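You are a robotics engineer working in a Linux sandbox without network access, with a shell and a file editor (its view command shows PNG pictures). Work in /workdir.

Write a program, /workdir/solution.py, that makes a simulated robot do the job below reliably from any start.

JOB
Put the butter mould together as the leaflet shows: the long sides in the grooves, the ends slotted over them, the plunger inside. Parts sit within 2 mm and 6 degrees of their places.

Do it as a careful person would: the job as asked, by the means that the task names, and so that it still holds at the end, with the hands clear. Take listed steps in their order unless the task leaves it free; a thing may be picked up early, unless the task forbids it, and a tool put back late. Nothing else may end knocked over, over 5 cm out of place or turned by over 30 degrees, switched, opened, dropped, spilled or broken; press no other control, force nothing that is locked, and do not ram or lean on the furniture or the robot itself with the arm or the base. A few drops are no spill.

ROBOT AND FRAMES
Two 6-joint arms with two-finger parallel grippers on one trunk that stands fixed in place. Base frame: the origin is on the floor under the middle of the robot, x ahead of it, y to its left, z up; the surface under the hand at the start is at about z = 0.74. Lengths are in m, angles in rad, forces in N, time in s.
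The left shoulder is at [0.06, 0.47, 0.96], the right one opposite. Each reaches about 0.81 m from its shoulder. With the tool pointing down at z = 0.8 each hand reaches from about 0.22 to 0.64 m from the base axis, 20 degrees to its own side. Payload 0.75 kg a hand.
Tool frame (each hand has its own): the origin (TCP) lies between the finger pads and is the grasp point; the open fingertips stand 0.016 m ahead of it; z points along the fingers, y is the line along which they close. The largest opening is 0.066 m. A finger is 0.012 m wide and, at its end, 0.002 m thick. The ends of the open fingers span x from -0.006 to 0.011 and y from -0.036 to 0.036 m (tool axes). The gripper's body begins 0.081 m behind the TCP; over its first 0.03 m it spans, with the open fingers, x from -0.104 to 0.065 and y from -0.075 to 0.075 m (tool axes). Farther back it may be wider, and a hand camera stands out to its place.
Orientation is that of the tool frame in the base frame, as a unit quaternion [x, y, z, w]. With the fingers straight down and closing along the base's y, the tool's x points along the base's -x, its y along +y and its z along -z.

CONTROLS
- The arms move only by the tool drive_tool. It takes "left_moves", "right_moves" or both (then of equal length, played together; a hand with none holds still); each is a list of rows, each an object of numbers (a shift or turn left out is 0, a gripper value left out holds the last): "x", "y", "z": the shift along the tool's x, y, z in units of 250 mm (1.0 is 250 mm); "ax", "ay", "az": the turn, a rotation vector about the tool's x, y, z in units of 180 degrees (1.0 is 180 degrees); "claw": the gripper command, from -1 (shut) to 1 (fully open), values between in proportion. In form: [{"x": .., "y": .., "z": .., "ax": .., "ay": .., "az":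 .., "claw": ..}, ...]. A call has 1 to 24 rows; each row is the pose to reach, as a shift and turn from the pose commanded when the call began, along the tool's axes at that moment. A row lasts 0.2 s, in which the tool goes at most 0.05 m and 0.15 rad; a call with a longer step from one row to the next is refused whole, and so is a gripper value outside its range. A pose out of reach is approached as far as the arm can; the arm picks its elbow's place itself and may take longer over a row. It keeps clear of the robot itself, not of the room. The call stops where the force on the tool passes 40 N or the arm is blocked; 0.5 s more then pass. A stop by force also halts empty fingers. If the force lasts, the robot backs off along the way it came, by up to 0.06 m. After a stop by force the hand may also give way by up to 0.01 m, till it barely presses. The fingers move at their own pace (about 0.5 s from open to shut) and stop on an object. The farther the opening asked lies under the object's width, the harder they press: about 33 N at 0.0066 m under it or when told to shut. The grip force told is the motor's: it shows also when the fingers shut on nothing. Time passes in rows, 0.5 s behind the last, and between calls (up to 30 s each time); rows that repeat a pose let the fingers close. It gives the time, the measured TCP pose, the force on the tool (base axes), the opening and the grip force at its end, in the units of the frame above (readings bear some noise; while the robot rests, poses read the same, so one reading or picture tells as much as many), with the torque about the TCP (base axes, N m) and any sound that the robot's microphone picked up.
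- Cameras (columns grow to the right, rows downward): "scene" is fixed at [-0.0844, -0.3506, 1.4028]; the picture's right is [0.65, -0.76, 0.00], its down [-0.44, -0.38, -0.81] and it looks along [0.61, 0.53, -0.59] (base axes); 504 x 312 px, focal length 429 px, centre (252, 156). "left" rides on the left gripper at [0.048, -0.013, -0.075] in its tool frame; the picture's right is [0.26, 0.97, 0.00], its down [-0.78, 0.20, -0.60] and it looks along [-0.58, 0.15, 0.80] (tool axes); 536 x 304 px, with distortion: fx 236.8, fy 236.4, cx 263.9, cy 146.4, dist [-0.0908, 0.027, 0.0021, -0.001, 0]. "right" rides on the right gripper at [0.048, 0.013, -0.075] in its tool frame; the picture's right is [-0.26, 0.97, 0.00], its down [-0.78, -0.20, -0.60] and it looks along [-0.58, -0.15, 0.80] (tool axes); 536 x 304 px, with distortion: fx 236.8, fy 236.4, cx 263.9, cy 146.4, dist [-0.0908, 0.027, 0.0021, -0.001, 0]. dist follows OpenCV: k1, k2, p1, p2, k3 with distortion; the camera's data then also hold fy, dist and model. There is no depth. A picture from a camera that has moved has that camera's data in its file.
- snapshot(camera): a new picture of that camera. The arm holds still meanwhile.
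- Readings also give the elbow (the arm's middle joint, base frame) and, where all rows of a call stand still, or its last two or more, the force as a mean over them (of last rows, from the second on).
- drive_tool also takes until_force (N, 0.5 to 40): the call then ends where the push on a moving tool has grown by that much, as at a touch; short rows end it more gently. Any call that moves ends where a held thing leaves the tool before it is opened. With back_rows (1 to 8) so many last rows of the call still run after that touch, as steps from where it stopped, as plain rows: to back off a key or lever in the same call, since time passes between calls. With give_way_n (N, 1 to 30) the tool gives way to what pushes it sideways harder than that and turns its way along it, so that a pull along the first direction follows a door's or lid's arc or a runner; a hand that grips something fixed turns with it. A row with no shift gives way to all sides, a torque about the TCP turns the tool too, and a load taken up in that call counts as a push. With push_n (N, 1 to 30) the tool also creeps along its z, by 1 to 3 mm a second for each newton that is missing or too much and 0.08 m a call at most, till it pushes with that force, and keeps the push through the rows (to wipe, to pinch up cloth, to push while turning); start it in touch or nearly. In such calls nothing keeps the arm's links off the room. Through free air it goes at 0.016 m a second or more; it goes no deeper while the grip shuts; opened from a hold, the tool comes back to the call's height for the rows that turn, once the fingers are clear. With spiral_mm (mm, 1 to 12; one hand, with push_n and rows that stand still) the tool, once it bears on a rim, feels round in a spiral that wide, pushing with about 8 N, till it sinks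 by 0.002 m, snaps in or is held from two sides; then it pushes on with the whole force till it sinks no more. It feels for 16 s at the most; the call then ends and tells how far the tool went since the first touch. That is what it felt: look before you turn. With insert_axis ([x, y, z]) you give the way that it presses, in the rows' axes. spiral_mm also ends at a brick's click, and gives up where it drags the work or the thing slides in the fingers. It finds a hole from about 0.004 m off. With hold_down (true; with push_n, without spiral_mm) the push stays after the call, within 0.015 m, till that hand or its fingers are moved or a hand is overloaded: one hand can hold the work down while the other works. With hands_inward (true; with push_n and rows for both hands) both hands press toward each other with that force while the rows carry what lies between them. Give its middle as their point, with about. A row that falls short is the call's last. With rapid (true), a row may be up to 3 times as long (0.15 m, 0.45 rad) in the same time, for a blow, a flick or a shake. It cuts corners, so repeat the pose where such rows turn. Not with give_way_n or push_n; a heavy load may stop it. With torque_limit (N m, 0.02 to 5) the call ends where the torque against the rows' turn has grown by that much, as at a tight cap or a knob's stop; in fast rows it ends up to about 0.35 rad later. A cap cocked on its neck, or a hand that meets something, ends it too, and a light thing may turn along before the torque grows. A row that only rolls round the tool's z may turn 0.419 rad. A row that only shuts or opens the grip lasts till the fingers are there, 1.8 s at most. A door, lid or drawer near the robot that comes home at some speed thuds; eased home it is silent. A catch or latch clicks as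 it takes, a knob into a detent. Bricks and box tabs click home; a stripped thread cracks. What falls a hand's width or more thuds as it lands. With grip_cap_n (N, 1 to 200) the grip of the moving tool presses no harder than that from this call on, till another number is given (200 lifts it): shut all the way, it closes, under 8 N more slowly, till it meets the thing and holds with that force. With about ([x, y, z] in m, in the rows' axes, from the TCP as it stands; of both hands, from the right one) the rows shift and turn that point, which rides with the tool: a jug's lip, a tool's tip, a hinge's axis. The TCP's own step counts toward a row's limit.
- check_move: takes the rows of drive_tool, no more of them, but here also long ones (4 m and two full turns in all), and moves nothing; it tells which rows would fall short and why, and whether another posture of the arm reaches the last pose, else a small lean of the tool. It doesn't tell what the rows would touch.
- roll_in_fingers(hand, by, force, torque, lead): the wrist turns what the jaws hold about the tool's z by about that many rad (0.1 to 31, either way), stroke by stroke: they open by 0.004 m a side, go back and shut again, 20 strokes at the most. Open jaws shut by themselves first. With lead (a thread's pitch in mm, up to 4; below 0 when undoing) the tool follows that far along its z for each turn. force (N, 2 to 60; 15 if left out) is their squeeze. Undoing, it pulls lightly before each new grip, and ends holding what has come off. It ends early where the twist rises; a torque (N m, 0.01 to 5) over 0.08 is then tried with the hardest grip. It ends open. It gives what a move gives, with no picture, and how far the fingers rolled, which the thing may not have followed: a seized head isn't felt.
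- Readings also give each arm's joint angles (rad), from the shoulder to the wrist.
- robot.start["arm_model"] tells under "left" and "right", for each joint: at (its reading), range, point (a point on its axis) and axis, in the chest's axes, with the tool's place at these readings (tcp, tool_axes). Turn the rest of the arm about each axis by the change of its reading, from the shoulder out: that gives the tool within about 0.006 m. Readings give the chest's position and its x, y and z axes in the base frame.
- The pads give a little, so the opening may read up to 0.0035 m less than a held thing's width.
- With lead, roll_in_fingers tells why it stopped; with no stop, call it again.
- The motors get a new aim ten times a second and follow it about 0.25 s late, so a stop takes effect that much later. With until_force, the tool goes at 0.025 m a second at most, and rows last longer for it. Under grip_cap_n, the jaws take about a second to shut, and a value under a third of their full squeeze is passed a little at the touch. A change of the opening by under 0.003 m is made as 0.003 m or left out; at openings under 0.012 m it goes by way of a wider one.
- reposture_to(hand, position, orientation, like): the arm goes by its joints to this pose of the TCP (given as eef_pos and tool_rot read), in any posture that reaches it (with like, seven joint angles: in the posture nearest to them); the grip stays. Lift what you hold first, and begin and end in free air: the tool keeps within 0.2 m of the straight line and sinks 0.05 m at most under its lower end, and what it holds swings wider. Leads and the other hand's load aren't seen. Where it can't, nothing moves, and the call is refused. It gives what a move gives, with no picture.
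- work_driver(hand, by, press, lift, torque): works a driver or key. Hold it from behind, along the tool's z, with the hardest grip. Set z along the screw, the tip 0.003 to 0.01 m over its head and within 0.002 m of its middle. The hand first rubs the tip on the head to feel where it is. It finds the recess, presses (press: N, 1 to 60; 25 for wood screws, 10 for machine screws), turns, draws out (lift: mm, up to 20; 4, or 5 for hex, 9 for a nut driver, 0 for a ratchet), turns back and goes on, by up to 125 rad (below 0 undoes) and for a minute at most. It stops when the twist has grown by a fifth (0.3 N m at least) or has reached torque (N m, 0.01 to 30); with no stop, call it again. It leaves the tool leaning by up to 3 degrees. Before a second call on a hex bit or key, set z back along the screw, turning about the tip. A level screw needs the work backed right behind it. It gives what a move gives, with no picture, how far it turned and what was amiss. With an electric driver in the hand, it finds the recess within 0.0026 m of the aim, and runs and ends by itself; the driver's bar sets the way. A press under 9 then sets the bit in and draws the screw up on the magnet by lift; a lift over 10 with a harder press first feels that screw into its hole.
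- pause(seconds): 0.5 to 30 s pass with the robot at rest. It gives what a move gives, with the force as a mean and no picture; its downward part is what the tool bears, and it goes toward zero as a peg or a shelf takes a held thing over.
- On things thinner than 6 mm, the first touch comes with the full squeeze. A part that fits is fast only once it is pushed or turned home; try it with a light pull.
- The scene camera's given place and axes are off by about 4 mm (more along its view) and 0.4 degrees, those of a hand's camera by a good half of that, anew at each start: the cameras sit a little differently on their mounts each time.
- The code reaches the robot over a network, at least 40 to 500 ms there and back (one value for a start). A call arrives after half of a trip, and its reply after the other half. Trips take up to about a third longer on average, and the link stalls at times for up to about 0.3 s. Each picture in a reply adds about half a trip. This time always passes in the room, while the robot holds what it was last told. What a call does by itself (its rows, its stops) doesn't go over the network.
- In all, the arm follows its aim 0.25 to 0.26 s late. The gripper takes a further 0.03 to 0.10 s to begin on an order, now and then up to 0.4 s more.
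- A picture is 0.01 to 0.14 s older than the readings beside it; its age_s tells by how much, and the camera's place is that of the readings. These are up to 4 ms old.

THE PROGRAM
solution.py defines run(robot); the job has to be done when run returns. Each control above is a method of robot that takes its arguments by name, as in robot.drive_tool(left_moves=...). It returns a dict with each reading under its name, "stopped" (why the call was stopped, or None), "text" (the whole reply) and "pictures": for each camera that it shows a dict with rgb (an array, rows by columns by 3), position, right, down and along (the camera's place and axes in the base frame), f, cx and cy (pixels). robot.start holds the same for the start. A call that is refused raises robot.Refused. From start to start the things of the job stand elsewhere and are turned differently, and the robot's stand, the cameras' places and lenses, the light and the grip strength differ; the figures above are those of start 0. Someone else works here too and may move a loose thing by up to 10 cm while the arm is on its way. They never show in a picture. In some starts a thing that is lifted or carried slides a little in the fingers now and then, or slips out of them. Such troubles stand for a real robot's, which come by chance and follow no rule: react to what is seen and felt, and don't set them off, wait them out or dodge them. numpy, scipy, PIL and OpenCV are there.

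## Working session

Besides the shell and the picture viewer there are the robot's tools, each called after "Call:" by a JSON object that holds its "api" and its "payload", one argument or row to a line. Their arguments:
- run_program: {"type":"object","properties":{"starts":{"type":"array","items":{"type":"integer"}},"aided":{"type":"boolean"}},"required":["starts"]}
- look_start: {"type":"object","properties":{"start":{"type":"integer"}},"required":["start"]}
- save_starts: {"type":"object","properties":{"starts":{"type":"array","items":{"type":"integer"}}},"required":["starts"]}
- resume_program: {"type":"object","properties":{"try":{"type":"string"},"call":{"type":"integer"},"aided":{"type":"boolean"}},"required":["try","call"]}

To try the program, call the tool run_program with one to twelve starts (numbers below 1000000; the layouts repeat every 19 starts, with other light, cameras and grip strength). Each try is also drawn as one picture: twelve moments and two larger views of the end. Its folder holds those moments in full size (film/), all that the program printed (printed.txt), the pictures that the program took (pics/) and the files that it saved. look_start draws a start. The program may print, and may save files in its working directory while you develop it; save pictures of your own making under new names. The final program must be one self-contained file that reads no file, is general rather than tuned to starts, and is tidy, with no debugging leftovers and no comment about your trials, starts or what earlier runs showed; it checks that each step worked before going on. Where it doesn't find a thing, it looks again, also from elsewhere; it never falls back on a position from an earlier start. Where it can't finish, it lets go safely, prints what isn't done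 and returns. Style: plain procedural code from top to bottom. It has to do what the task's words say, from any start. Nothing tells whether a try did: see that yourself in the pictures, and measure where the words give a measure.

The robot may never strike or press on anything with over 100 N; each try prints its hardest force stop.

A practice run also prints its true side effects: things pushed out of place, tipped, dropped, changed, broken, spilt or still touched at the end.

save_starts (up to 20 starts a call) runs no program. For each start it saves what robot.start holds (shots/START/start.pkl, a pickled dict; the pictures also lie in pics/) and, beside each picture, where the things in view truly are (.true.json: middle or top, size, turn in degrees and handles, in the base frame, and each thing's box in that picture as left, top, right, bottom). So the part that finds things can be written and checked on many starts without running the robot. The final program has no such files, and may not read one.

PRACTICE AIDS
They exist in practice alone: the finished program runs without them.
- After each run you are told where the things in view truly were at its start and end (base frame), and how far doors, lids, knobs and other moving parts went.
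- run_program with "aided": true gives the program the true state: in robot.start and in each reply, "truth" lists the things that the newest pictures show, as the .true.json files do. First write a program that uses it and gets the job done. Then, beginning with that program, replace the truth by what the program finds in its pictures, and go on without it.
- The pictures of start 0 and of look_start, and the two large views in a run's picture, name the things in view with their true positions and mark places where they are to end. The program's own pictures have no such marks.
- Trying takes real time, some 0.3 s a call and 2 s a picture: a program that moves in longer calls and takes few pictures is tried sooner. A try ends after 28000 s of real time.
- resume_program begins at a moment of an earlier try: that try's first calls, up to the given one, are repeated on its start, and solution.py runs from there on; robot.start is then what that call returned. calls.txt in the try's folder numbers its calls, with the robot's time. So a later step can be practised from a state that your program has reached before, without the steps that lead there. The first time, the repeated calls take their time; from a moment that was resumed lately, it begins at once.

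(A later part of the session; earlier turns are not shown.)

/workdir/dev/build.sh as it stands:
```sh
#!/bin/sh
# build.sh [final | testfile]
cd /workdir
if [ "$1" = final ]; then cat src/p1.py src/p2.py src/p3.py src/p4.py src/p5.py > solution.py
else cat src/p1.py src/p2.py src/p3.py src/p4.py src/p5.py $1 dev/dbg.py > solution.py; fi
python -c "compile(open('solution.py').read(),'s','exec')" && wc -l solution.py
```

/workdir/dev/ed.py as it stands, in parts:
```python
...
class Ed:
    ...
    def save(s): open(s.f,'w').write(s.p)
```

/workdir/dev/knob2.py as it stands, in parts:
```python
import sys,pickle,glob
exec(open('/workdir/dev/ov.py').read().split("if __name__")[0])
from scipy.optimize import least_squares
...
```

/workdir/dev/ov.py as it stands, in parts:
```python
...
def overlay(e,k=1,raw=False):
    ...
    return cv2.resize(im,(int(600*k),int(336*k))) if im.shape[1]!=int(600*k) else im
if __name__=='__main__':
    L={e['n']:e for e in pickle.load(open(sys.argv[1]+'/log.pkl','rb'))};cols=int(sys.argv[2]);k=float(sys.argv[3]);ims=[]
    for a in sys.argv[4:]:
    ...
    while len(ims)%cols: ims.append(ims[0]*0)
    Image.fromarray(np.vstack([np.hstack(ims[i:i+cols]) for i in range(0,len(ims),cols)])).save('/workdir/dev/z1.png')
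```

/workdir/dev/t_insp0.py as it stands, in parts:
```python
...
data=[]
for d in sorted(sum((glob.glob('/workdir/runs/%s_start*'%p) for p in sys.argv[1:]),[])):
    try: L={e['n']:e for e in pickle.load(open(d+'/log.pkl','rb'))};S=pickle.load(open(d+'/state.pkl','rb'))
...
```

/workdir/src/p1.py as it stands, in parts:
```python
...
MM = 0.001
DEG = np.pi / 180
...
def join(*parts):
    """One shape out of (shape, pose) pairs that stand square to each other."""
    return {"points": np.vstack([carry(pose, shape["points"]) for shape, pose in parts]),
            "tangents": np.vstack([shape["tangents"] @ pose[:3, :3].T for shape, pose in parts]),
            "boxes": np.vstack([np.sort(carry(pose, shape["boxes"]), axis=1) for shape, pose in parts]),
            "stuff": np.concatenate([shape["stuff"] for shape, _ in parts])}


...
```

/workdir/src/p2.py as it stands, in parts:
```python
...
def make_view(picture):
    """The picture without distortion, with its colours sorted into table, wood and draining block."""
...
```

```bash
cd /workdir && cat >> dev/t_insp.py <<'E'
for k,half in (('long',75),('end',56)):
    for hi in (False,True):
        print(k,'high' if hi else 'seated',np.sort([x[3][2]+half*abs(x[5][1])*DEG for x in R if x[1]==k and (x[4][2]>1.5)==hi and (hi or not x[0].startswith('028/6') )])[(slice(None) if hi else slice(-12,None))])
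print('roll of ends',np.sort([abs(x[5][0]) for x in R if x[1]=='end' and x[6]==0])[-8:],[round(abs(x[5][0]),1) for x in R if x[1]=='end' and x[6]==2])
E
for o in "passes=4 floor=0.5 z=3 pitch=2" "passes=4 floor=0.8 z=3 pitch=2" "passes=4 floor=0.3 z=3 pitch=2" "passes=4 floor=0.5 z=2 pitch=2 roll=2"; do echo "== $o"; python dev/t_insp.py $o 2>/dev/null; done
```

```text
== passes=4 floor=0.5 z=3 pitch=2
long 126 mean [0.24, 0.04, 0.01] sd [0.62, 0.45, 0.42] max z seated 1.2 max pitch 1.3 min ev 0.84
end 84 mean [0.36, 0.04, 0.07] sd [0.62, 0.48, 0.54] max z seated 1.0 max pitch 0.6 min ev 0.81
plunger 26 mean [0.19, -0.11, 0.3] sd [0.88, 0.48, 0.38] max z seated 0.9 max pitch 0.0 min ev 0.86
per run: toward cam, side, z, x->cam, y->cam [-0.21, 0.01, 0.14, -0.19, -0.09] [0.35, 0.38, 0.2, 0.46, 0.24]
long seated [0.8 0.9 0.9 0.9 0.9 1.  1.1 1.2 1.2 1.2 1.3 1.5]
long high [2.4 2.6 3.2 4.3 4.4 4.5 4.5 4.6 4.7 5.1 5.1 5.2 5.6 6.  6.1 6.3 6.3 6.4 6.4 6.6]
end seated [0.6 0.6 0.6 0.6 0.6 0.7 0.7 0.7 0.9 0.9 0.9 1.1]
end high [3.8 4.2 4.6 4.7 5.8 6.3]
roll of ends [0.4 0.4 0.5 0.5 0.5 0.5 0.5 0.7] [np.float64(1.2), np.float64(1.1), np.float64(1.2), np.float64(0.7), np.float64(0.9), np.float64(0.6), np.float64(0.5), np.float64(0.9), np.float64(0.6), np.float64(1.5), np.float64(1.6), np.float64(1.0), np.float64(0.7), np.float64(0.6)]
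== passes=4 floor=0.8 z=3 pitch=2
long 126 mean [0.27, 0.06, -0.04] sd [0.63, 0.47, 0.41] max z seated 1.1 max pitch 1.2 min ev 0.80
end 84 mean [0.42, 0.08, -0.06] sd [0.65, 0.49, 0.55] max z seated 0.8 max pitch 0.6 min ev 0.81
plunger 26 mean [0.28, -0.11, 0.19] sd [0.89, 0.46, 0.36] max z seated 0.7 max pitch 0.0 min ev 0.83
per run: toward cam, side, z, x->cam, y->cam [-0.25, -0.04, 0.06, -0.23, -0.09] [0.33, 0.39, 0.18, 0.45, 0.26]
long seated [0.8 0.8 0.8 0.8 0.9 0.9 0.9 1.  1.1 1.2 1.2 1.4]
long high [2.2 2.5 3.7 4.4 4.5 4.6 4.6 5.  5.  5.  5.3 5.5 5.9 6.  6.2 6.3 6.3 6.4 6.5 6.5]
end seated [0.5 0.5 0.5 0.6 0.6 0.6 0.6 0.6 0.7 0.7 0.7 1. ]
end high [3.5 3.9 4.1 4.6 5.5 6.2]
roll of ends [0.4 0.4 0.4 0.5 0.5 0.5 0.6 0.7] [np.float64(1.3), np.float64(1.1), np.float64(1.1), np.float64(0.7), np.float64(0.9), np.float64(0.6), np.float64(0.6), np.float64(0.9), np.float64(0.6), np.float64(1.5), np.float64(1.6), np.float64(0.9), np.float64(0.7), np.float64(0.6)]
== passes=4 floor=0.3 z=3 pitch=2
long 126 mean [0.22, 0.02, 0.04] sd [0.62, 0.44, 0.47] max z seated 1.2 max pitch 1.3 min ev 0.84
end 84 mean [0.31, -0.02, 0.2] sd [0.6, 0.47, 0.58] max z seated 1.3 max pitch 0.6 min ev 0.80
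plunger 26 mean [0.15, -0.1, 0.36] sd [0.87, 0.5, 0.4] max z seated 0.9 max pitch 0.0 min ev 0.89
per run: toward cam, side, z, x->cam, y->cam [-0.18, 0.06, 0.2, -0.16, -0.1] [0.37, 0.37, 0.24, 0.48, 0.24]
long seated [1.  1.  1.  1.  1.1 1.1 1.1 1.1 1.4 1.5 1.6 1.6]
long high [2.2 2.5 2.8 3.9 4.2 4.3 4.3 4.5 4.9 5.  5.  5.  5.2 5.7 5.8 6.  6.  6.1 6.4 6.5]
end seated [0.8 0.8 0.9 1.  1.  1.1 1.1 1.1 1.2 1.3 1.3 1.5]
end high [4.1 4.4 4.9 4.9 6.  6.5]
roll of ends [0.5 0.5 0.5 0.5 0.5 0.5 0.6 0.7] [np.float64(1.3), np.float64(1.1), np.float64(1.3), np.float64(0.7), np.float64(0.9), np.float64(0.6), np.float64(0.5), np.float64(0.9), np.float64(0.6), np.float64(1.6), np.float64(1.7), np.float64(0.9), np.float64(0.8), np.float64(0.8)]
== passes=4 floor=0.5 z=2 pitch=2 roll=2
long 126 mean [0.24, 0.06, 0.01] sd [0.62, 0.45, 0.42] max z seated 1.2 max pitch 1.3 min ev 0.81
end 84 mean [0.36, 0.04, 0.07] sd [0.63, 0.48, 0.54] max z seated 1.0 max pitch 0.6 min ev 0.81
plunger 26 mean [0.19, -0.11, 0.3] sd [0.88, 0.48, 0.38] max z seated 0.9 max pitch 0.0 min ev 0.86
per run: toward cam, side, z, x->cam, y->cam [-0.22, 0.0, 0.14, -0.19, -0.09] [0.35, 0.38, 0.2, 0.46, 0.25]
long seated [0.8 0.9 0.9 0.9 0.9 1.1 1.1 1.1 1.2 1.2 1.3 1.4]
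long high [2.  2.2 3.  4.3 4.3 4.3 4.4 4.5 4.6 4.8 5.1 5.1 5.4 5.5 6.  6.  6.1 6.2 6.4 6.4]
end seated [0.6 0.6 0.6 0.6 0.6 0.7 0.7 0.7 0.9 0.9 0.9 1.1]
end high [3.8 4.1 4.6 4.7 5.7 6.3]
roll of ends [0.5 0.5 0.6 0.6 0.6 0.6 0.7 0.8] [np.float64(1.4), np.float64(1.2), np.float64(2.0), np.float64(0.6), np.float64(1.0), np.float64(0.8), np.float64(0.6), np.float64(1.2), np.float64(0.8), np.float64(1.7), np.float64(1.8), np.float64(1.3), np.float64(1.0), np.float64(1.0)]
```

```bash
cd /workdir
grep -H " part .* e0\.[0-6]" runs/028_start*/dbg.txt | grep -v "start13.*plunger" | cut -c6-170 | head -50; echo; grep -B6 -A3 "missed the base" runs/028_start13/dbg.txt | cut -c1-170; grep -B5 "end rack has moved" runs/028_start10/dbg.txt | cut -c1-170
```

```text
028_start10/dbg.txt:c206 p67 part long 1 ok e0.68 s53 moved [0.3 -0.4 -0.0 | 0.26 0.16 -0.47] true-est [-2.  7. -1.] tilt 3
028_start10/dbg.txt:c497 p162 part end 2 ok e0.53 s33 moved [0.3 -0.1 0.0 | -0.05 0.00 -0.09] true-est [ 7. -9.  1.] tilt 14
028_start11/dbg.txt:c298 p98 part plunger ok e0.65 s13 moved [-0.4 -0.0 0.1 | -0.01 0.20 -0.04] true-est [ 9.  1. -1.] tilt 1
028_start11/dbg.txt:c305 p100 part plunger ok e0.56 s10 moved [-0.7 -0.0 0.1 | -0.00 0.37 -0.02] true-est [10.  1.  1.] tilt 0
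028_start11/dbg.txt:c312 p102 part plunger ok e0.58 s16 moved [0.1 1.1 0.0 | -0.01 0.00 0.77] true-est [ 9.  0. -0.] tilt 0
028_start12/dbg.txt:c126 p43 part end 2 ok e0.36 s24 moved [0.1 0.4 -0.2 | -0.38 -0.04 -0.39] true-est [-5. -0. -4.] tilt 0
028_start12/dbg.txt:c126 p43 part end 2 ok e0.36 s24 moved [0.1 0.4 -0.2 | -0.38 -0.04 -0.39] true-est [-5. -0. -4.] tilt 0
028_start12/dbg.txt:c188 p60 part end 1 ok e0.45 s47 moved [0.1 0.5 -0.4 | -0.50 0.00 -0.09] true-est [-7.  1. -3.] tilt 0
028_start12/dbg.txt:c188 p60 part end 1 ok e0.45 s47 moved [0.1 0.5 -0.4 | -0.50 0.00 -0.09] true-est [-7.  1. -3.] tilt 0
028_start3/dbg.txt:c19 p7 part long 1 ok e0.38 s44 moved [0.1 -0.6 -0.2 | 0.23 0.08 -0.56] true-est [-2.  5. -3.] tilt 7
028_start3/dbg.txt:c19 p7 part long 1 ok e0.38 s44 moved [0.1 -0.6 -0.2 | 0.23 0.08 -0.56] true-est [-2.  5. -3.] tilt 7
028_start3/dbg.txt:c21 p8 part long 1 ok e0.35 s35 moved [0.1 -0.5 -0.1 | 0.20 0.04 -0.41] true-est [-3.  5. -3.] tilt 7
028_start3/dbg.txt:c21 p8 part long 1 ok e0.35 s35 moved [0.1 -0.5 -0.1 | 0.20 0.04 -0.41] true-est [-3.  5. -3.] tilt 7
028_start3/dbg.txt:c23 p9 part long 1 ok e0.32 s31 moved [0.1 -0.5 -0.2 | 0.37 0.10 -0.57] true-est [-3.  5. -2.] tilt 6
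028_start3/dbg.txt:c23 p9 part long 1 ok e0.32 s31 moved [0.1 -0.5 -0.2 | 0.37 0.10 -0.57] true-est [-3.  5. -2.] tilt 6
028_start3/dbg.txt:c117 p41 part end 2 ok e0.60 s49 moved [0.1 0.0 -0.1 | -0.01 0.00 -0.05] true-est [-0.  5.  1.] tilt 1
028_start3/dbg.txt:c355 p111 part plunger ok e0.51 s10 moved [-0.4 -0.0 0.1 | -0.01 0.18 0.03] true-est [-0.  7.  1.] tilt 2
028_start3/dbg.txt:c357 p112 part plunger ok e0.48 s10 moved [-0.2 -0.0 0.1 | -0.00 0.09 -0.02] true-est [1. 7. 1.] tilt 2
028_start3/dbg.txt:c367 p114 part plunger ok e0.00 s0 moved [0.0 0.0 0.0 | -0.00 0.00 0.00] true-est [ 2.  8. -0.] tilt 0
028_start3/dbg.txt:c381 p119 part plunger ok e0.00 s0 moved [0.0 0.0 0.0 | 0.00 -0.00 -0.00] true-est [-1.  6.  0.] tilt 0
028_start3/dbg.txt:c401 p127 part plunger ok e0.16 s1 moved [1.9 0.0 -0.0 | 0.00 -0.01 0.05] true-est [-0.  7.  0.] tilt 0
028_start3/dbg.txt:c413 p131 part plunger ok e0.64 s4 moved [2.3 0.0 -0.0 | 0.00 -0.01 0.06] true-est [-0.  7.  0.] tilt 0
028_start3/dbg.txt:c431 p138 part plunger ok e0.00 s0 moved [0.0 -0.0 -0.0 | 0.00 0.00 0.00] true-est [-3.  7.  0.] tilt 0
028_start4/dbg.txt:c459 p160 part plunger ok e0.66 s7 moved [0.0 0.3 0.0 | -0.00 0.00 -0.05] true-est [ 1. -8. -0.] tilt 0
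028_start6/dbg.txt:c16 p6 part long 2 ok e0.33 s41 moved [0.5 -1.4 0.1 | -0.16 -0.11 0.10] true-est [ -6.   2. -39.] tilt 2
028_start6/dbg.txt:c16 p6 part long 2 ok e0.33 s41 moved [0.5 -1.4 0.1 | -0.16 -0.11 0.10] true-est [ -6.   2. -39.] tilt 2
028_start6/dbg.txt:c138 p45 part end 2 ok e0.44 s46 moved [-0.0 0.0 -0.1 | -0.03 0.03 -0.04] true-est [-7. -1.  1.] tilt 0
028_start6/dbg.txt:c138 p45 part end 2 ok e0.44 s46 moved [-0.0 0.0 -0.1 | -0.03 0.03 -0.04] true-est [-7. -1.  1.] tilt 0
028_start6/dbg.txt:c140 p46 part end 2 ok e0.59 s52 moved [-0.0 -0.0 -0.1 | -0.05 0.04 0.00] true-est [-6.  0.  3.] tilt 1
028_start6/dbg.txt:c140 p46 part end 2 ok e0.59 s52 moved [-0.0 -0.0 -0.1 | -0.05 0.04 0.00] true-est [-6.  0.  3.] tilt 1
028_start6/dbg.txt:c142 p47 part end 2 ok e0.15 s23 moved [-0.0 0.5 -0.1 | -0.23 0.02 -0.01] true-est [-5. -1. -7.] tilt 2
028_start6/dbg.txt:c142 p47 part end 2 ok e0.15 s23 moved [-0.0 0.5 -0.1 | -0.23 0.02 -0.01] true-est [-5. -1. -7.] tilt 2
028_start6/dbg.txt:c145 p48 part end 2 ok e0.16 s22 moved [0.0 0.5 -0.1 | -0.22 0.01 0.01] true-est [-5. -0. -7.] tilt 2
028_start6/dbg.txt:c145 p48 part end 2 ok e0.16 s22 moved [0.0 0.5 -0.1 | -0.22 0.01 0.01] true-est [-5. -0. -7.] tilt 2
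028_start6/dbg.txt:c181 p58 part end 1 ok e0.39 s36 moved [0.0 0.0 0.0 | 0.05 -0.01 0.02] true-est [-5. -3.  1.] tilt 1
028_start6/dbg.txt:c181 p58 part end 1 ok e0.39 s36 moved [0.0 0.0 0.0 | 0.05 -0.01 0.02] true-est [-5. -3.  1.] tilt 1
028_start6/dbg.txt:c183 p59 part end 1 ok e0.47 s42 moved [0.1 0.0 0.0 | 0.06 -0.02 0.05] true-est [-6. -3.  1.] tilt 0
028_start6/dbg.txt:c183 p59 part end 1 ok e0.47 s42 moved [0.1 0.0 0.0 | 0.06 -0.02 0.05] true-est [-6. -3.  1.] tilt 0
028_start6/dbg.txt:c185 p60 part end 1 ok e0.48 s45 moved [0.0 0.1 -0.0 | 0.09 -0.03 0.05] true-est [-5. -4.  1.] tilt 1
028_start6/dbg.txt:c185 p60 part end 1 ok e0.48 s45 moved [0.0 0.1 -0.0 | 0.09 -0.03 0.05] true-est [-5. -4.  1.] tilt 1
028_start6/dbg.txt:c191 p61 part end 1 ok e0.68 s50 moved [0.0 0.0 0.0 | -0.02 -0.04 0.06] true-est [-6. -4.  1.] tilt 1
028_start8/dbg.txt:c356 p113 part plunger ok e0.66 s16 moved [0.4 1.1 -0.0 | 0.01 -0.01 0.20] true-est [ 6.  2. -0.] tilt 0

c7 p2 sight left base ok fits 1 m0.98 s336 z1.3 moved [4.2 2.0 0.0 | -0.00 0.00 0.11]
c9 p3 sight left base ok fits 1 m0.99 s323 z2.4 moved [2.8 1.7 0.0 | -0.00 0.00 0.31]
c11 p4 sight left base ok fits 1 m0.97 s276 z1.8 moved [0.1 1.1 0.0 | -0.00 0.00 -0.26]
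c13 p5 sight left base ok fits 1 m0.97 s276 z0.9 moved [0.3 -0.0 0.0 | -0.00 0.00 -0.11]
c14 p5 TROUBLE the fingers missed the base
c14 p5 CHECKPOINT recover
c24 p6 sight left base ok fits 1 m0.97 s330 z1.9 moved [1.3 1.2 0.0 | -0.00 0.00 -0.07]
c26 p7 sight left base ok fits 1 m0.99 s321 z1.5 moved [0.4 0.6 0.0 | -0.00 0.00 -0.16]
c28 p8 sight left base ok fits 1 m0.96 s277 z1.5 moved [0.6 0.1 0.0 | -0.00 0.00 -0.08]
c30 p9 sight left base ok fits 1 m0.97 s280 z0.6 moved [0.3 0.0 0.0 | -0.00 0.00 -0.05]
c31 p9 TROUBLE the fingers missed the base
c31 p9 CHECKPOINT recover
c41 p10 sight left base ok fits 1 m0.97 s331 z1.7 moved [0.8 0.6 0.0 | 0.00 0.00 0.17]
c43 p11 sight left base ok fits 1 m0.99 s321 z1.1 moved [0.0 0.2 0.0 | -0.00 0.00 -0.13]
c495 p161 sight right end rack FAILED fits 5 m0.41 s56 z0.5 moved [-0.0 0.0 0.0 | -0.00 -0.00 0.00]
c497 p162 sight right end rack ok fits 5 m0.56 s53 z1.4 moved [0.3 -0.4 -0.0 | 0.00 0.00 0.40]
c497 p162 part end 2 ok e0.53 s33 moved [0.3 -0.1 0.0 | -0.05 0.00 -0.09] true-est [ 7. -9.  1.] tilt 14
c497 p162 GRIP end 2 right [0.0 0.0 34.6 | 0.00 180.00 0.00] at [588.3 -234.6 748.0 | 0.00 -0.00 26.20]
c499 p163 sight right end rack FAILED fits 5 m0.35 s42 z1.5 moved [0.0 0.0 0.0 | 0.00 -0.00 0.00]
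c499 p163 TROUBLE the end rack has moved
--
c521 p168 sight right end rack FAILED fits 5 m0.55 s51 z0.3 moved [0.0 0.0 0.0 | 0.00 -0.00 0.00]
c523 p169 sight right end rack ok fits 5 m0.64 s57 z0.5 moved [-0.1 -0.3 0.0 | 0.00 -0.00 0.21]
c523 p169 part end 2 ok e0.72 s48 moved [0.1 0.1 -0.1 | 0.29 0.02 0.30] true-est [ 7. -9.  1.] tilt 14
c523 p169 GRIP end 2 right [0.0 0.0 34.6 | 0.00 180.00 0.00] at [588.4 -234.9 748.0 | 0.00 -0.00 26.41]
c525 p170 sight right end rack FAILED fits 5 m0.33 s35 z1.8 moved [0.0 0.0 -0.0 | 0.00 -0.00 0.00]
c525 p170 TROUBLE the end rack has moved
```

```bash
cd /workdir && grep -h TROUBLE runs/028_start*/dbg.txt | cut -d' ' -f3- | sort | uniq -c | sort -rn; sed -n 1,45p runs/028_start13/calls.txt | cut -c1-220
```

```text
     20 TROUBLE the base has moved
     14 TROUBLE the plunger has slid in the fingers
      6 TROUBLE the plunger is out of reach
      2 TROUBLE the parts don't sit well yet
      2 TROUBLE the fingers missed the base
      2 TROUBLE the end rack has moved
      1 TROUBLE the plunger isn't where it was
      1 TROUBLE the plunger has moved
      1 TROUBLE the long 1 can't be put in with this grip
      1 TROUBLE the left arm was stopped: stopped in row 7 (left hand): the held thing left the tool; the commanded pose is now the measured one
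      1 TROUBLE the left arm was stopped: stopped in row 6 (left hand): the held thing left the tool; the commanded pose is now the measured one
      1 TROUBLE the left arm was stopped: stopped in row 5 (left hand): the held thing left the tool; the commanded pose is now the measured one
      1 TROUBLE the left arm was stopped: stopped in row 1 (left hand): the held thing left the tool; the commanded pose is now the measured one
      1 TROUBLE the end 1 can't be put in with this grip
1 3.3 s drive_tool
2 4.1 s reposture_to
3 7.1 s drive_tool
4 8.0 s reposture_to
5 8.1 s snapshot
6 12.8 s drive_tool
7 12.9 s snapshot
8 16.7 s drive_tool
9 16.7 s snapshot
10 20.1 s drive_tool
11 20.2 s snapshot
12 24.0 s drive_tool
13 24.1 s snapshot
14 25.9 s drive_tool
15 27.4 s pause
16 28.2 s drive_tool
17 29.6 s drive_tool
18 31.4 s drive_tool
19 33.5 s drive_tool
20 34.3 s reposture_to
21 35.1 s drive_tool
22 35.9 s reposture_to
23 38.3 s drive_tool
24 38.4 s snapshot
25 42.0 s drive_tool
26 42.1 s snapshot
27 45.5 s drive_tool
28 45.6 s snapshot
29 49.4 s drive_tool
30 49.4 s snapshot
31 51.0 s drive_tool
32 52.6 s pause
33 53.4 s drive_tool
34 54.8 s drive_tool
35 56.6 s drive_tool
36 58.6 s drive_tool
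37 59.5 s reposture_to
38 60.2 s drive_tool
39 61.1 s reposture_to
40 63.5 s drive_tool
41 63.5 s snapshot
42 67.1 s drive_tool
43 67.2 s snapshot
44 70.6 s drive_tool
45 70.7 s snapshot
```

```bash
cd /workdir && cat > dev/ovm.py <<'E'
"ovm.py cols scale run:n ... (run = NNN_S)"
import sys,pickle
exec(open('/workdir/dev/ov.py').read().split("if __name__")[0])
cols=int(sys.argv[1]);k=float(sys.argv[2]);ims=[];C={}
for a in sys.argv[3:]:
    r,n=a.split(':');raw=n.endswith('r');r='/workdir/runs/'+r.replace('_','_start')
    if r not in C: C={r:{e['n']:e for e in pickle.load(open(r+'/log.pkl','rb'))}}
    im=overlay(C[r][int(n.rstrip('r'))],k,raw);cv2.putText(im,a,(4,34),0,.5,(255,255,255),1,cv2.LINE_AA);ims.append(im)
ims=[cv2.resize(i,ims[0].shape[1::-1]) for i in ims]
while len(ims)%cols: ims.append(ims[0]*0)
Image.fromarray(np.vstack([np.hstack(ims[i:i+cols]) for i in range(0,len(ims),cols)])).save('/workdir/dev/z1.png')
E
python dev/ovm.py 3 1 028_12:43 028_12:60 028_3:7 028_3:9 028_6:45 028_6:47 028_6:58 028_10:162 028_10:163 028_13:5 028_13:9 028_13:13
```

```text
(no output)
```

View /workdir/dev/z1.png

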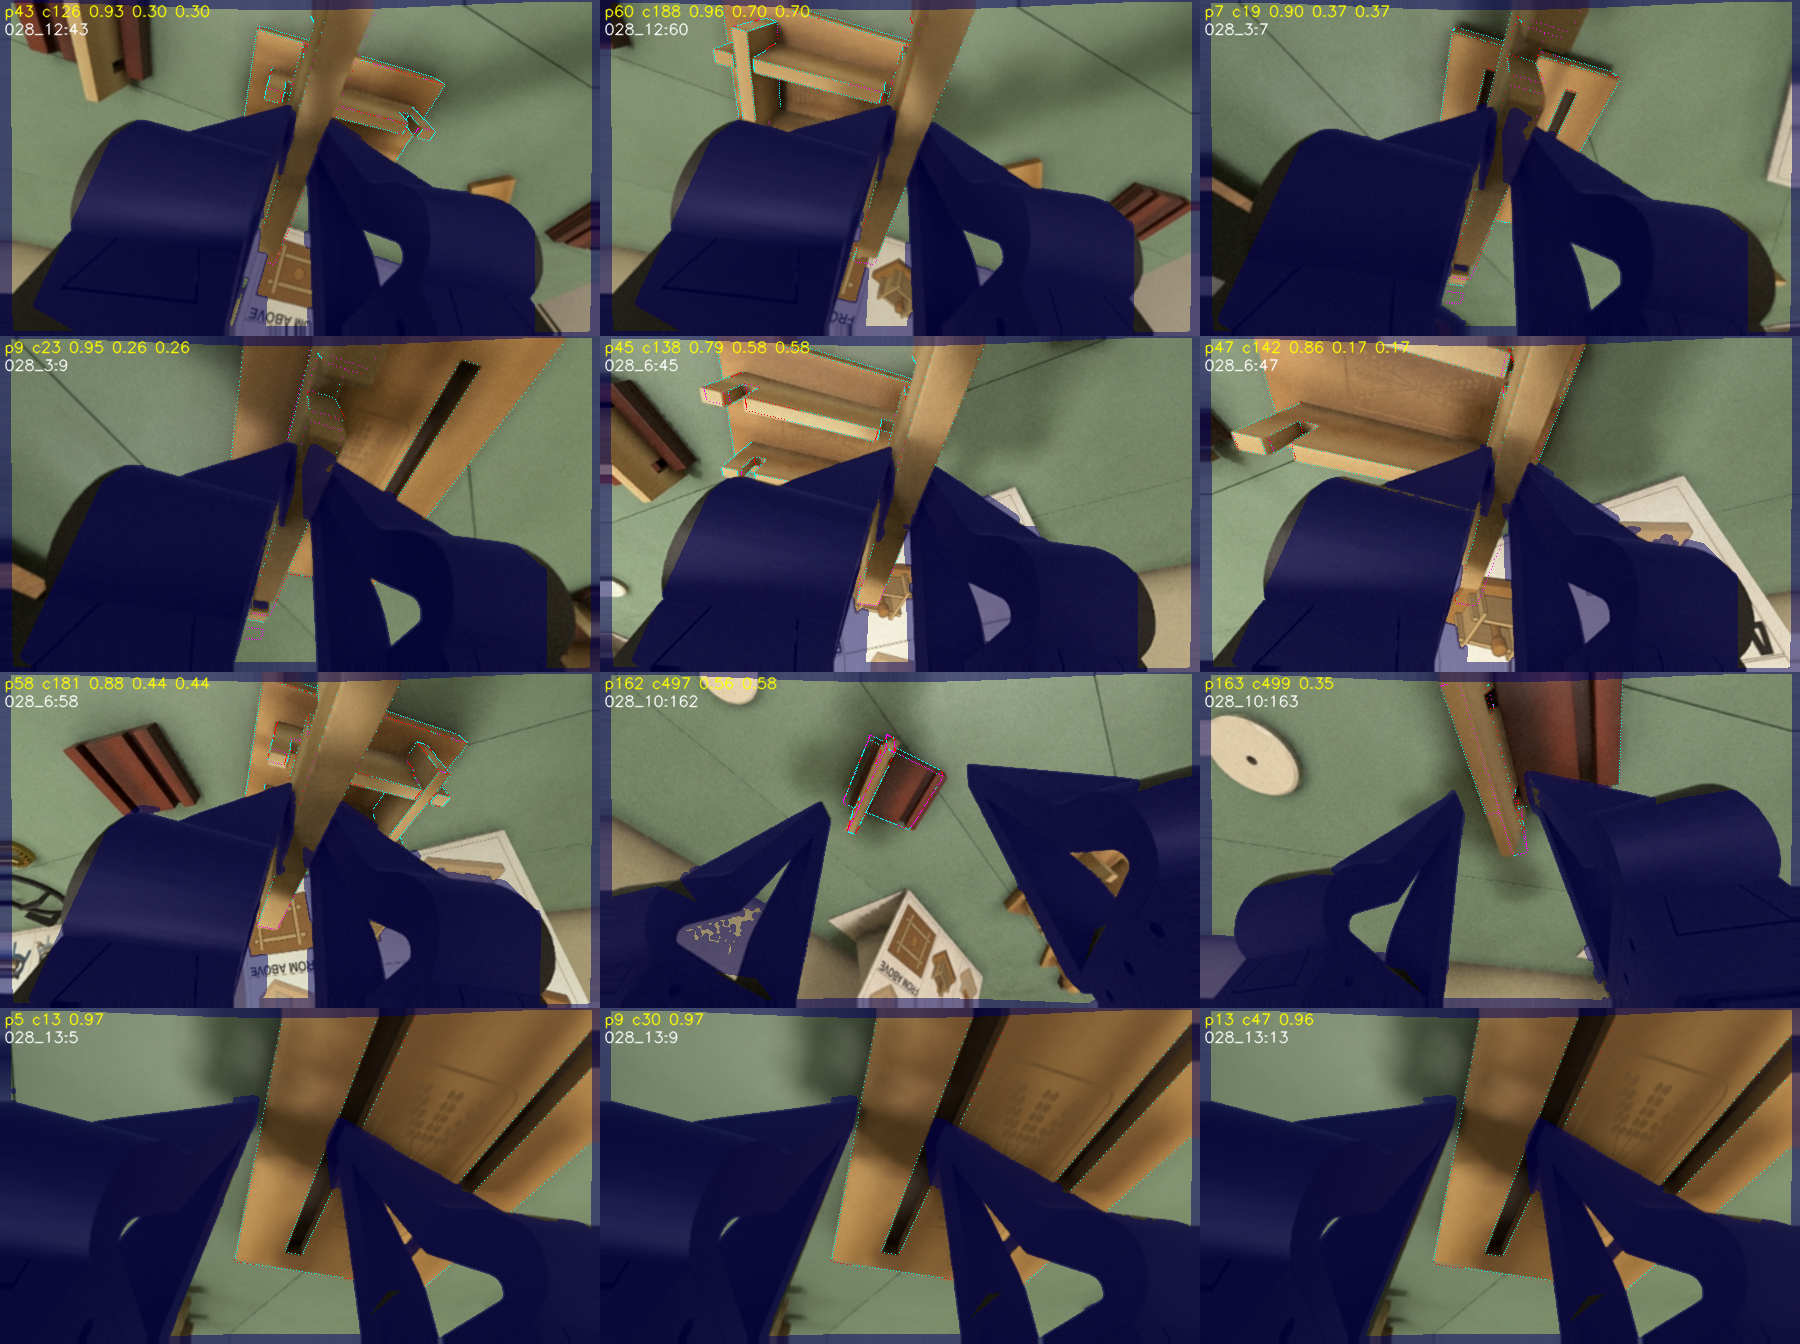

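```bash
cd /workdir && python - <<'E'
import pickle,numpy as np
L=pickle.load(open('runs/028_start10/log.pkl','rb'));last=None
for e in L:
    T=[(np.round(np.array(t['centre'])*1000).tolist(),t['tilt']) for t in e.get('truth') or [] if t['name']=='short mould end' and t['centre'][1]<-0.12]
    if T and T!=last: print(e['n'],e['call'],T);last=T
E
grep -n "CHECKPOINT\|GRIP\|TROUBLE" runs/028_start10/dbg.txt | sed -n '/end/p' | head -20
cat > dev/e9.py <<'E'
def run(robot):
    o=robot.drive_tool(left_moves=[{"claw":-1.0}]*3);print(o["text"][:700])
    o=robot.snapshot(camera="left");make_view(o["pictures"]["left"])
E
dev/build.sh dev/e9.py
```

```text
1 5 [([567.0, -191.0, 774.0], 0), ([593.0, -240.0, 774.0], 0)]
90 284 [([569.0, -189.0, 775.0], 1), ([593.0, -241.0, 774.0], 0)]
91 286 [([569.0, -189.0, 774.0], 0), ([592.0, -241.0, 774.0], 0)]
92 289 [([567.0, -190.0, 814.0], 1), ([595.0, -244.0, 775.0], 14)]
93 291 [([595.0, -244.0, 775.0], 14)]
242:c274 p86 CHECKPOINT fetch end 1
243:c274 p86 CHECKPOINT take end 1
246:c278 p87 GRIP end 1 right [0.0 0.0 34.6 | 0.00 180.00 0.00] at [557.9 -186.5 748.0 | -0.00 0.00 25.69]
253:c296 p93 CHECKPOINT take end 1
255:c300 p94 GRIP end 1 left [0.0 0.0 34.6 | 180.00 0.00 0.00] at [307.3 -60.1 740.0 | -0.00 -0.01 94.75]
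259:c307 p97 CHECKPOINT fit_in end 1
372:c390 p126 TROUBLE the end 1 can't be put in with this grip
388:c404 p129 CHECKPOINT fetch end 1
389:c404 p129 CHECKPOINT take end 1
391:c406 p130 GRIP end 1 left [0.0 0.0 34.6 | 180.00 0.00 0.00] at [360.7 271.5 740.0 | -0.00 0.00 147.23]
396:c415 p134 CHECKPOINT fit_in end 1
518:c491 p160 CHECKPOINT fetch end 2
519:c491 p160 CHECKPOINT take end 2
523:c497 p162 GRIP end 2 right [0.0 0.0 34.6 | 0.00 180.00 0.00] at [588.3 -234.6 748.0 | 0.00 -0.00 26.20]
525:c499 p163 TROUBLE the end rack has moved
546:c515 p166 CHECKPOINT fetch end 2
547:c515 p166 CHECKPOINT take end 2
552:c523 p169 GRIP end 2 right [0.0 0.0 34.6 | 0.00 180.00 0.00] at [588.4 -234.9 748.0 | 0.00 -0.00 26.41]
554:c525 p170 TROUBLE the end rack has moved
1827 solution.py
```

Call:
{"api": "resume_program", "payload": {
  "try": "028_start13",
  "call": 13,
  "aided": true
}}

```text
start 13: the program ran to its end; ended at 26 s after 2 calls; force stops 0; side effects: bm base is still touched; picture: runs/029_start13/film.png
truly, at the start (base frame, m): butter mould base middle [0.511, 0.136, 0.751], turned 108.0 degrees; long mould side middle [0.57, 0.561, 0.778], turned 3.0 degrees; short mould end middle [0.421, -0.092, 0.774], turned 20.0 degrees; long mould side middle [0.573, 0.505, 0.778], turned 3.0 degrees; short mould end middle [0.44, -0.144, 0.774], turned 20.0 degrees; butter mould plunger middle [0.521, 0.329, 0.783], turned -73.0 degrees; draining block middle [0.431, -0.118, 0.75], turned -70.0 degrees; new flame crown middle [0.5, -0.43, 0.747], turned -90.0 degrees
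truly, at the end (base frame, m): butter mould base middle [0.51, 0.135, 0.751], turned 107.0 degrees; long mould side middle [0.57, 0.561, 0.778], turned 3.0 degrees; short mould end middle [0.421, -0.092, 0.774], turned 20.0 degrees; long mould side middle [0.573, 0.505, 0.778], turned 3.0 degrees; short mould end middle [0.44, -0.144, 0.774], turned 20.0 degrees; butter mould plunger middle [0.521, 0.329, 0.783], turned -73.0 degrees; draining block middle [0.431, -0.118, 0.75], turned -70.0 degrees; knurled brass nut middle [0.46, -0.55, 0.746], turned -90.0 degrees; new flame crown middle [0.5, -0.43, 0.747], turned -90.0 degrees; burnt flame crown middle [0.46, -0.64, 0.747], turned -90.0 degrees; leaflet middle [0.813, 0.267, 0.873], turned -90.0 degrees; pan support middle [0.6, -0.56, 0.759], turned -90.0 degrees; enamel burner cap middle [0.64, -0.42, 0.744], turned -90.0 degrees; draining block middle [0.572, 0.533, 0.75], turned -87.0 degrees
clock: 25.7
left_eef_pos: [0.4623, 0.1275, 0.7775]
left_tool_rot: [0.597, 0.802, 0.011, -0.02]
left_wrist_force: [1.2, 0.2, 2.6]
left_mean force: [0.49, 0.29, 1.29]
left_moment: [0.0, 0.01, -0.02]
left_grip_width: 0.0
left_finger_force: 26.2
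left_joint angles: [0.712, 0.867, 0.0, 1.159, -0.021, 1.159, -0.559]
left_elbow: [0.2622, 0.295, 1.1091]
right_eef_pos: [0.3289, -0.472, 1.0018]
right_tool_rot: [0.0, 1.0, 0.002, 0.005]
right_wrist_force: [0.0, 0.1, 0.2]
right_mean force: [-0.11, -0.32, 0.25]
right_moment: [0.01, -0.02, 0.04]
right_grip_width: 0.066
right_finger_force: 0.0
right_joint angles: [-0.009, -0.283, 0.0, 2.065, 0.003, 1.349, -0.01]
right_elbow: [0.034, -0.47, 1.265]
left joints
cpu 0 s, pictures 1
```

```bash
cd /workdir && python dev/ovm.py 3 1 028_13:5r 029_13:1r 028_13:4r 028_10:90 028_10:91 028_10:92; sed -n 243,252p runs/028_start10/dbg.txt | cut -c1-170; python - <<'E'
import pickle,numpy as np
exec(''.join(open('/workdir/src/p%d.py'%i).read() for i in (1,2,3)))
np.set_printoptions(precision=1,suppress=True)
for r in ('13','10','11','12','17','3','4','7','8'):
    L=pickle.load(open('runs/028_start%s/log.pkl'%r,'rb'))
    for e in L[:16]:
        if 'fingers' in e and abs(e['fingers'][1]-.0358)<.003 and e['fits']:
            T=inv(e['fits'][0]['fit']['pose'])@e['fingers'][0]
            if T[2,3]<.06: print(r,e['n'],'tool in base',T[:3,3]/MM,'axis',T[:3,2]/DEG,'open %.1f'%(e['fingers'][1]/MM))
E
```

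```text
c274 p86 CHECKPOINT take end 1
c278 p87 sight right end rack ok fits 2 m0.99 s211 z2.5 moved [10.1 2.4 0.0 | -0.00 0.00 -1.24]
c278 p87 part end 1 ok e0.99 s91 moved [0.0 0.1 0.0 | 0.02 -0.01 -0.02] true-est [ 9. -4. -0.] tilt 0
c278 p87 GRIP end 1 right [0.0 0.0 34.6 | 0.00 180.00 0.00] at [557.9 -186.5 748.0 | -0.00 0.00 25.69]
c280 p88 sight right end rack ok fits 1 m0.96 s181 z1.6 moved [5.7 0.1 0.0 | 0.00 -0.00 0.35]
c282 p89 sight right end rack ok fits 1 m0.94 s191 z1.5 moved [0.5 -0.1 0.0 | 0.00 -0.00 -0.21]
c284 p90 sight right end rack ok fits 2 m0.84 s174 z0.9 moved [-0.2 -0.1 0.0 | 0.00 0.00 -0.07]
c286 p91 sight right end rack ok fits 2 m0.86 s179 z0.9 moved [-0.0 -0.1 -0.0 | -0.00 0.00 0.04]
c289 p92 part end 1 ok e0.99 s82 moved [2.3 0.2 -0.6 | -0.22 0.05 0.33] true-est [ 6. -5.  0.] tilt 1
c291 p93 part end 1 SLID(0.56/53) e0.96 s77 moved [-0.1 0.1 -5.0 | 0.40 1.32 -0.14] true-est [ 6. -3. -3.] tilt 2
13 4 tool in base [  0.8 -50.5  31.1] axis [  0.2   0.2 -57.3] open 35.9
13 5 tool in base [ -1.1 -53.4  31.9] axis [ -0.1  -0.2 -57.3] open 35.9
13 8 tool in base [  0.2 -49.6  34.2] axis [  0.1   0.1 -57.3] open 35.9
13 9 tool in base [ -1.5 -52.3  32.5] axis [  0.1   0.2 -57.3] open 35.9
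13 12 tool in base [ -0.3 -48.8  34. ] axis [  0.3   0.  -57.3] open 35.9
13 13 tool in base [  1.3 -53.7  30.9] axis [ -0.1   0.  -57.3] open 35.9
10 4 tool in base [ 0.1 53.2 32.5] axis [  0.    0.1 -57.3] open 36.0
10 8 tool in base [-19.4 -27.   49.7] axis [  0.3  -0.1 -57.3] open 33.0
11 4 tool in base [-1.1 53.2 31.9] axis [ -0.2   0.4 -57.3] open 36.0
11 8 tool in base [-19.5  27.2  51.3] axis [  0.2   0.2 -57.3] open 32.9
12 4 tool in base [  1.9 -51.3  32.2] axis [  0.    0.  -57.3] open 35.9
12 5 tool in base [  0.7 -52.6  33.8] axis [  0.1   0.3 -57.3] open 35.9
12 9 tool in base [-19.7 -27.9  51.5] axis [  0.4  -0.3 -57.3] open 32.8
17 4 tool in base [-0.1 49.7 34.3] axis [  0.3   0.5 -57.3] open 36.0
17 5 tool in base [-0.7 54.9 30.5] axis [  0.1   0.1 -57.3] open 36.0
17 6 tool in base [ 1.5 51.7 33.4] axis [  0.3  -0.1 -57.3] open 36.0
3 5 tool in base [-18.5  27.3  50.8] axis [ -0.    0.1 -57.3] open 33.0
4 4 tool in base [ 1.9 53.1 33.9] axis [ -0.2   0.4 -57.3] open 36.0
7 4 tool in base [-0.1 53.2 32.7] axis [ -0.1   0.4 -57.3] open 35.8
8 4 tool in base [ 0.3 51.  34.2] axis [  0.1   0.2 -57.3] open 35.7
8 5 tool in base [ 1.7 53.  34.4] axis [  0.1   0.3 -57.3] open 35.7
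```

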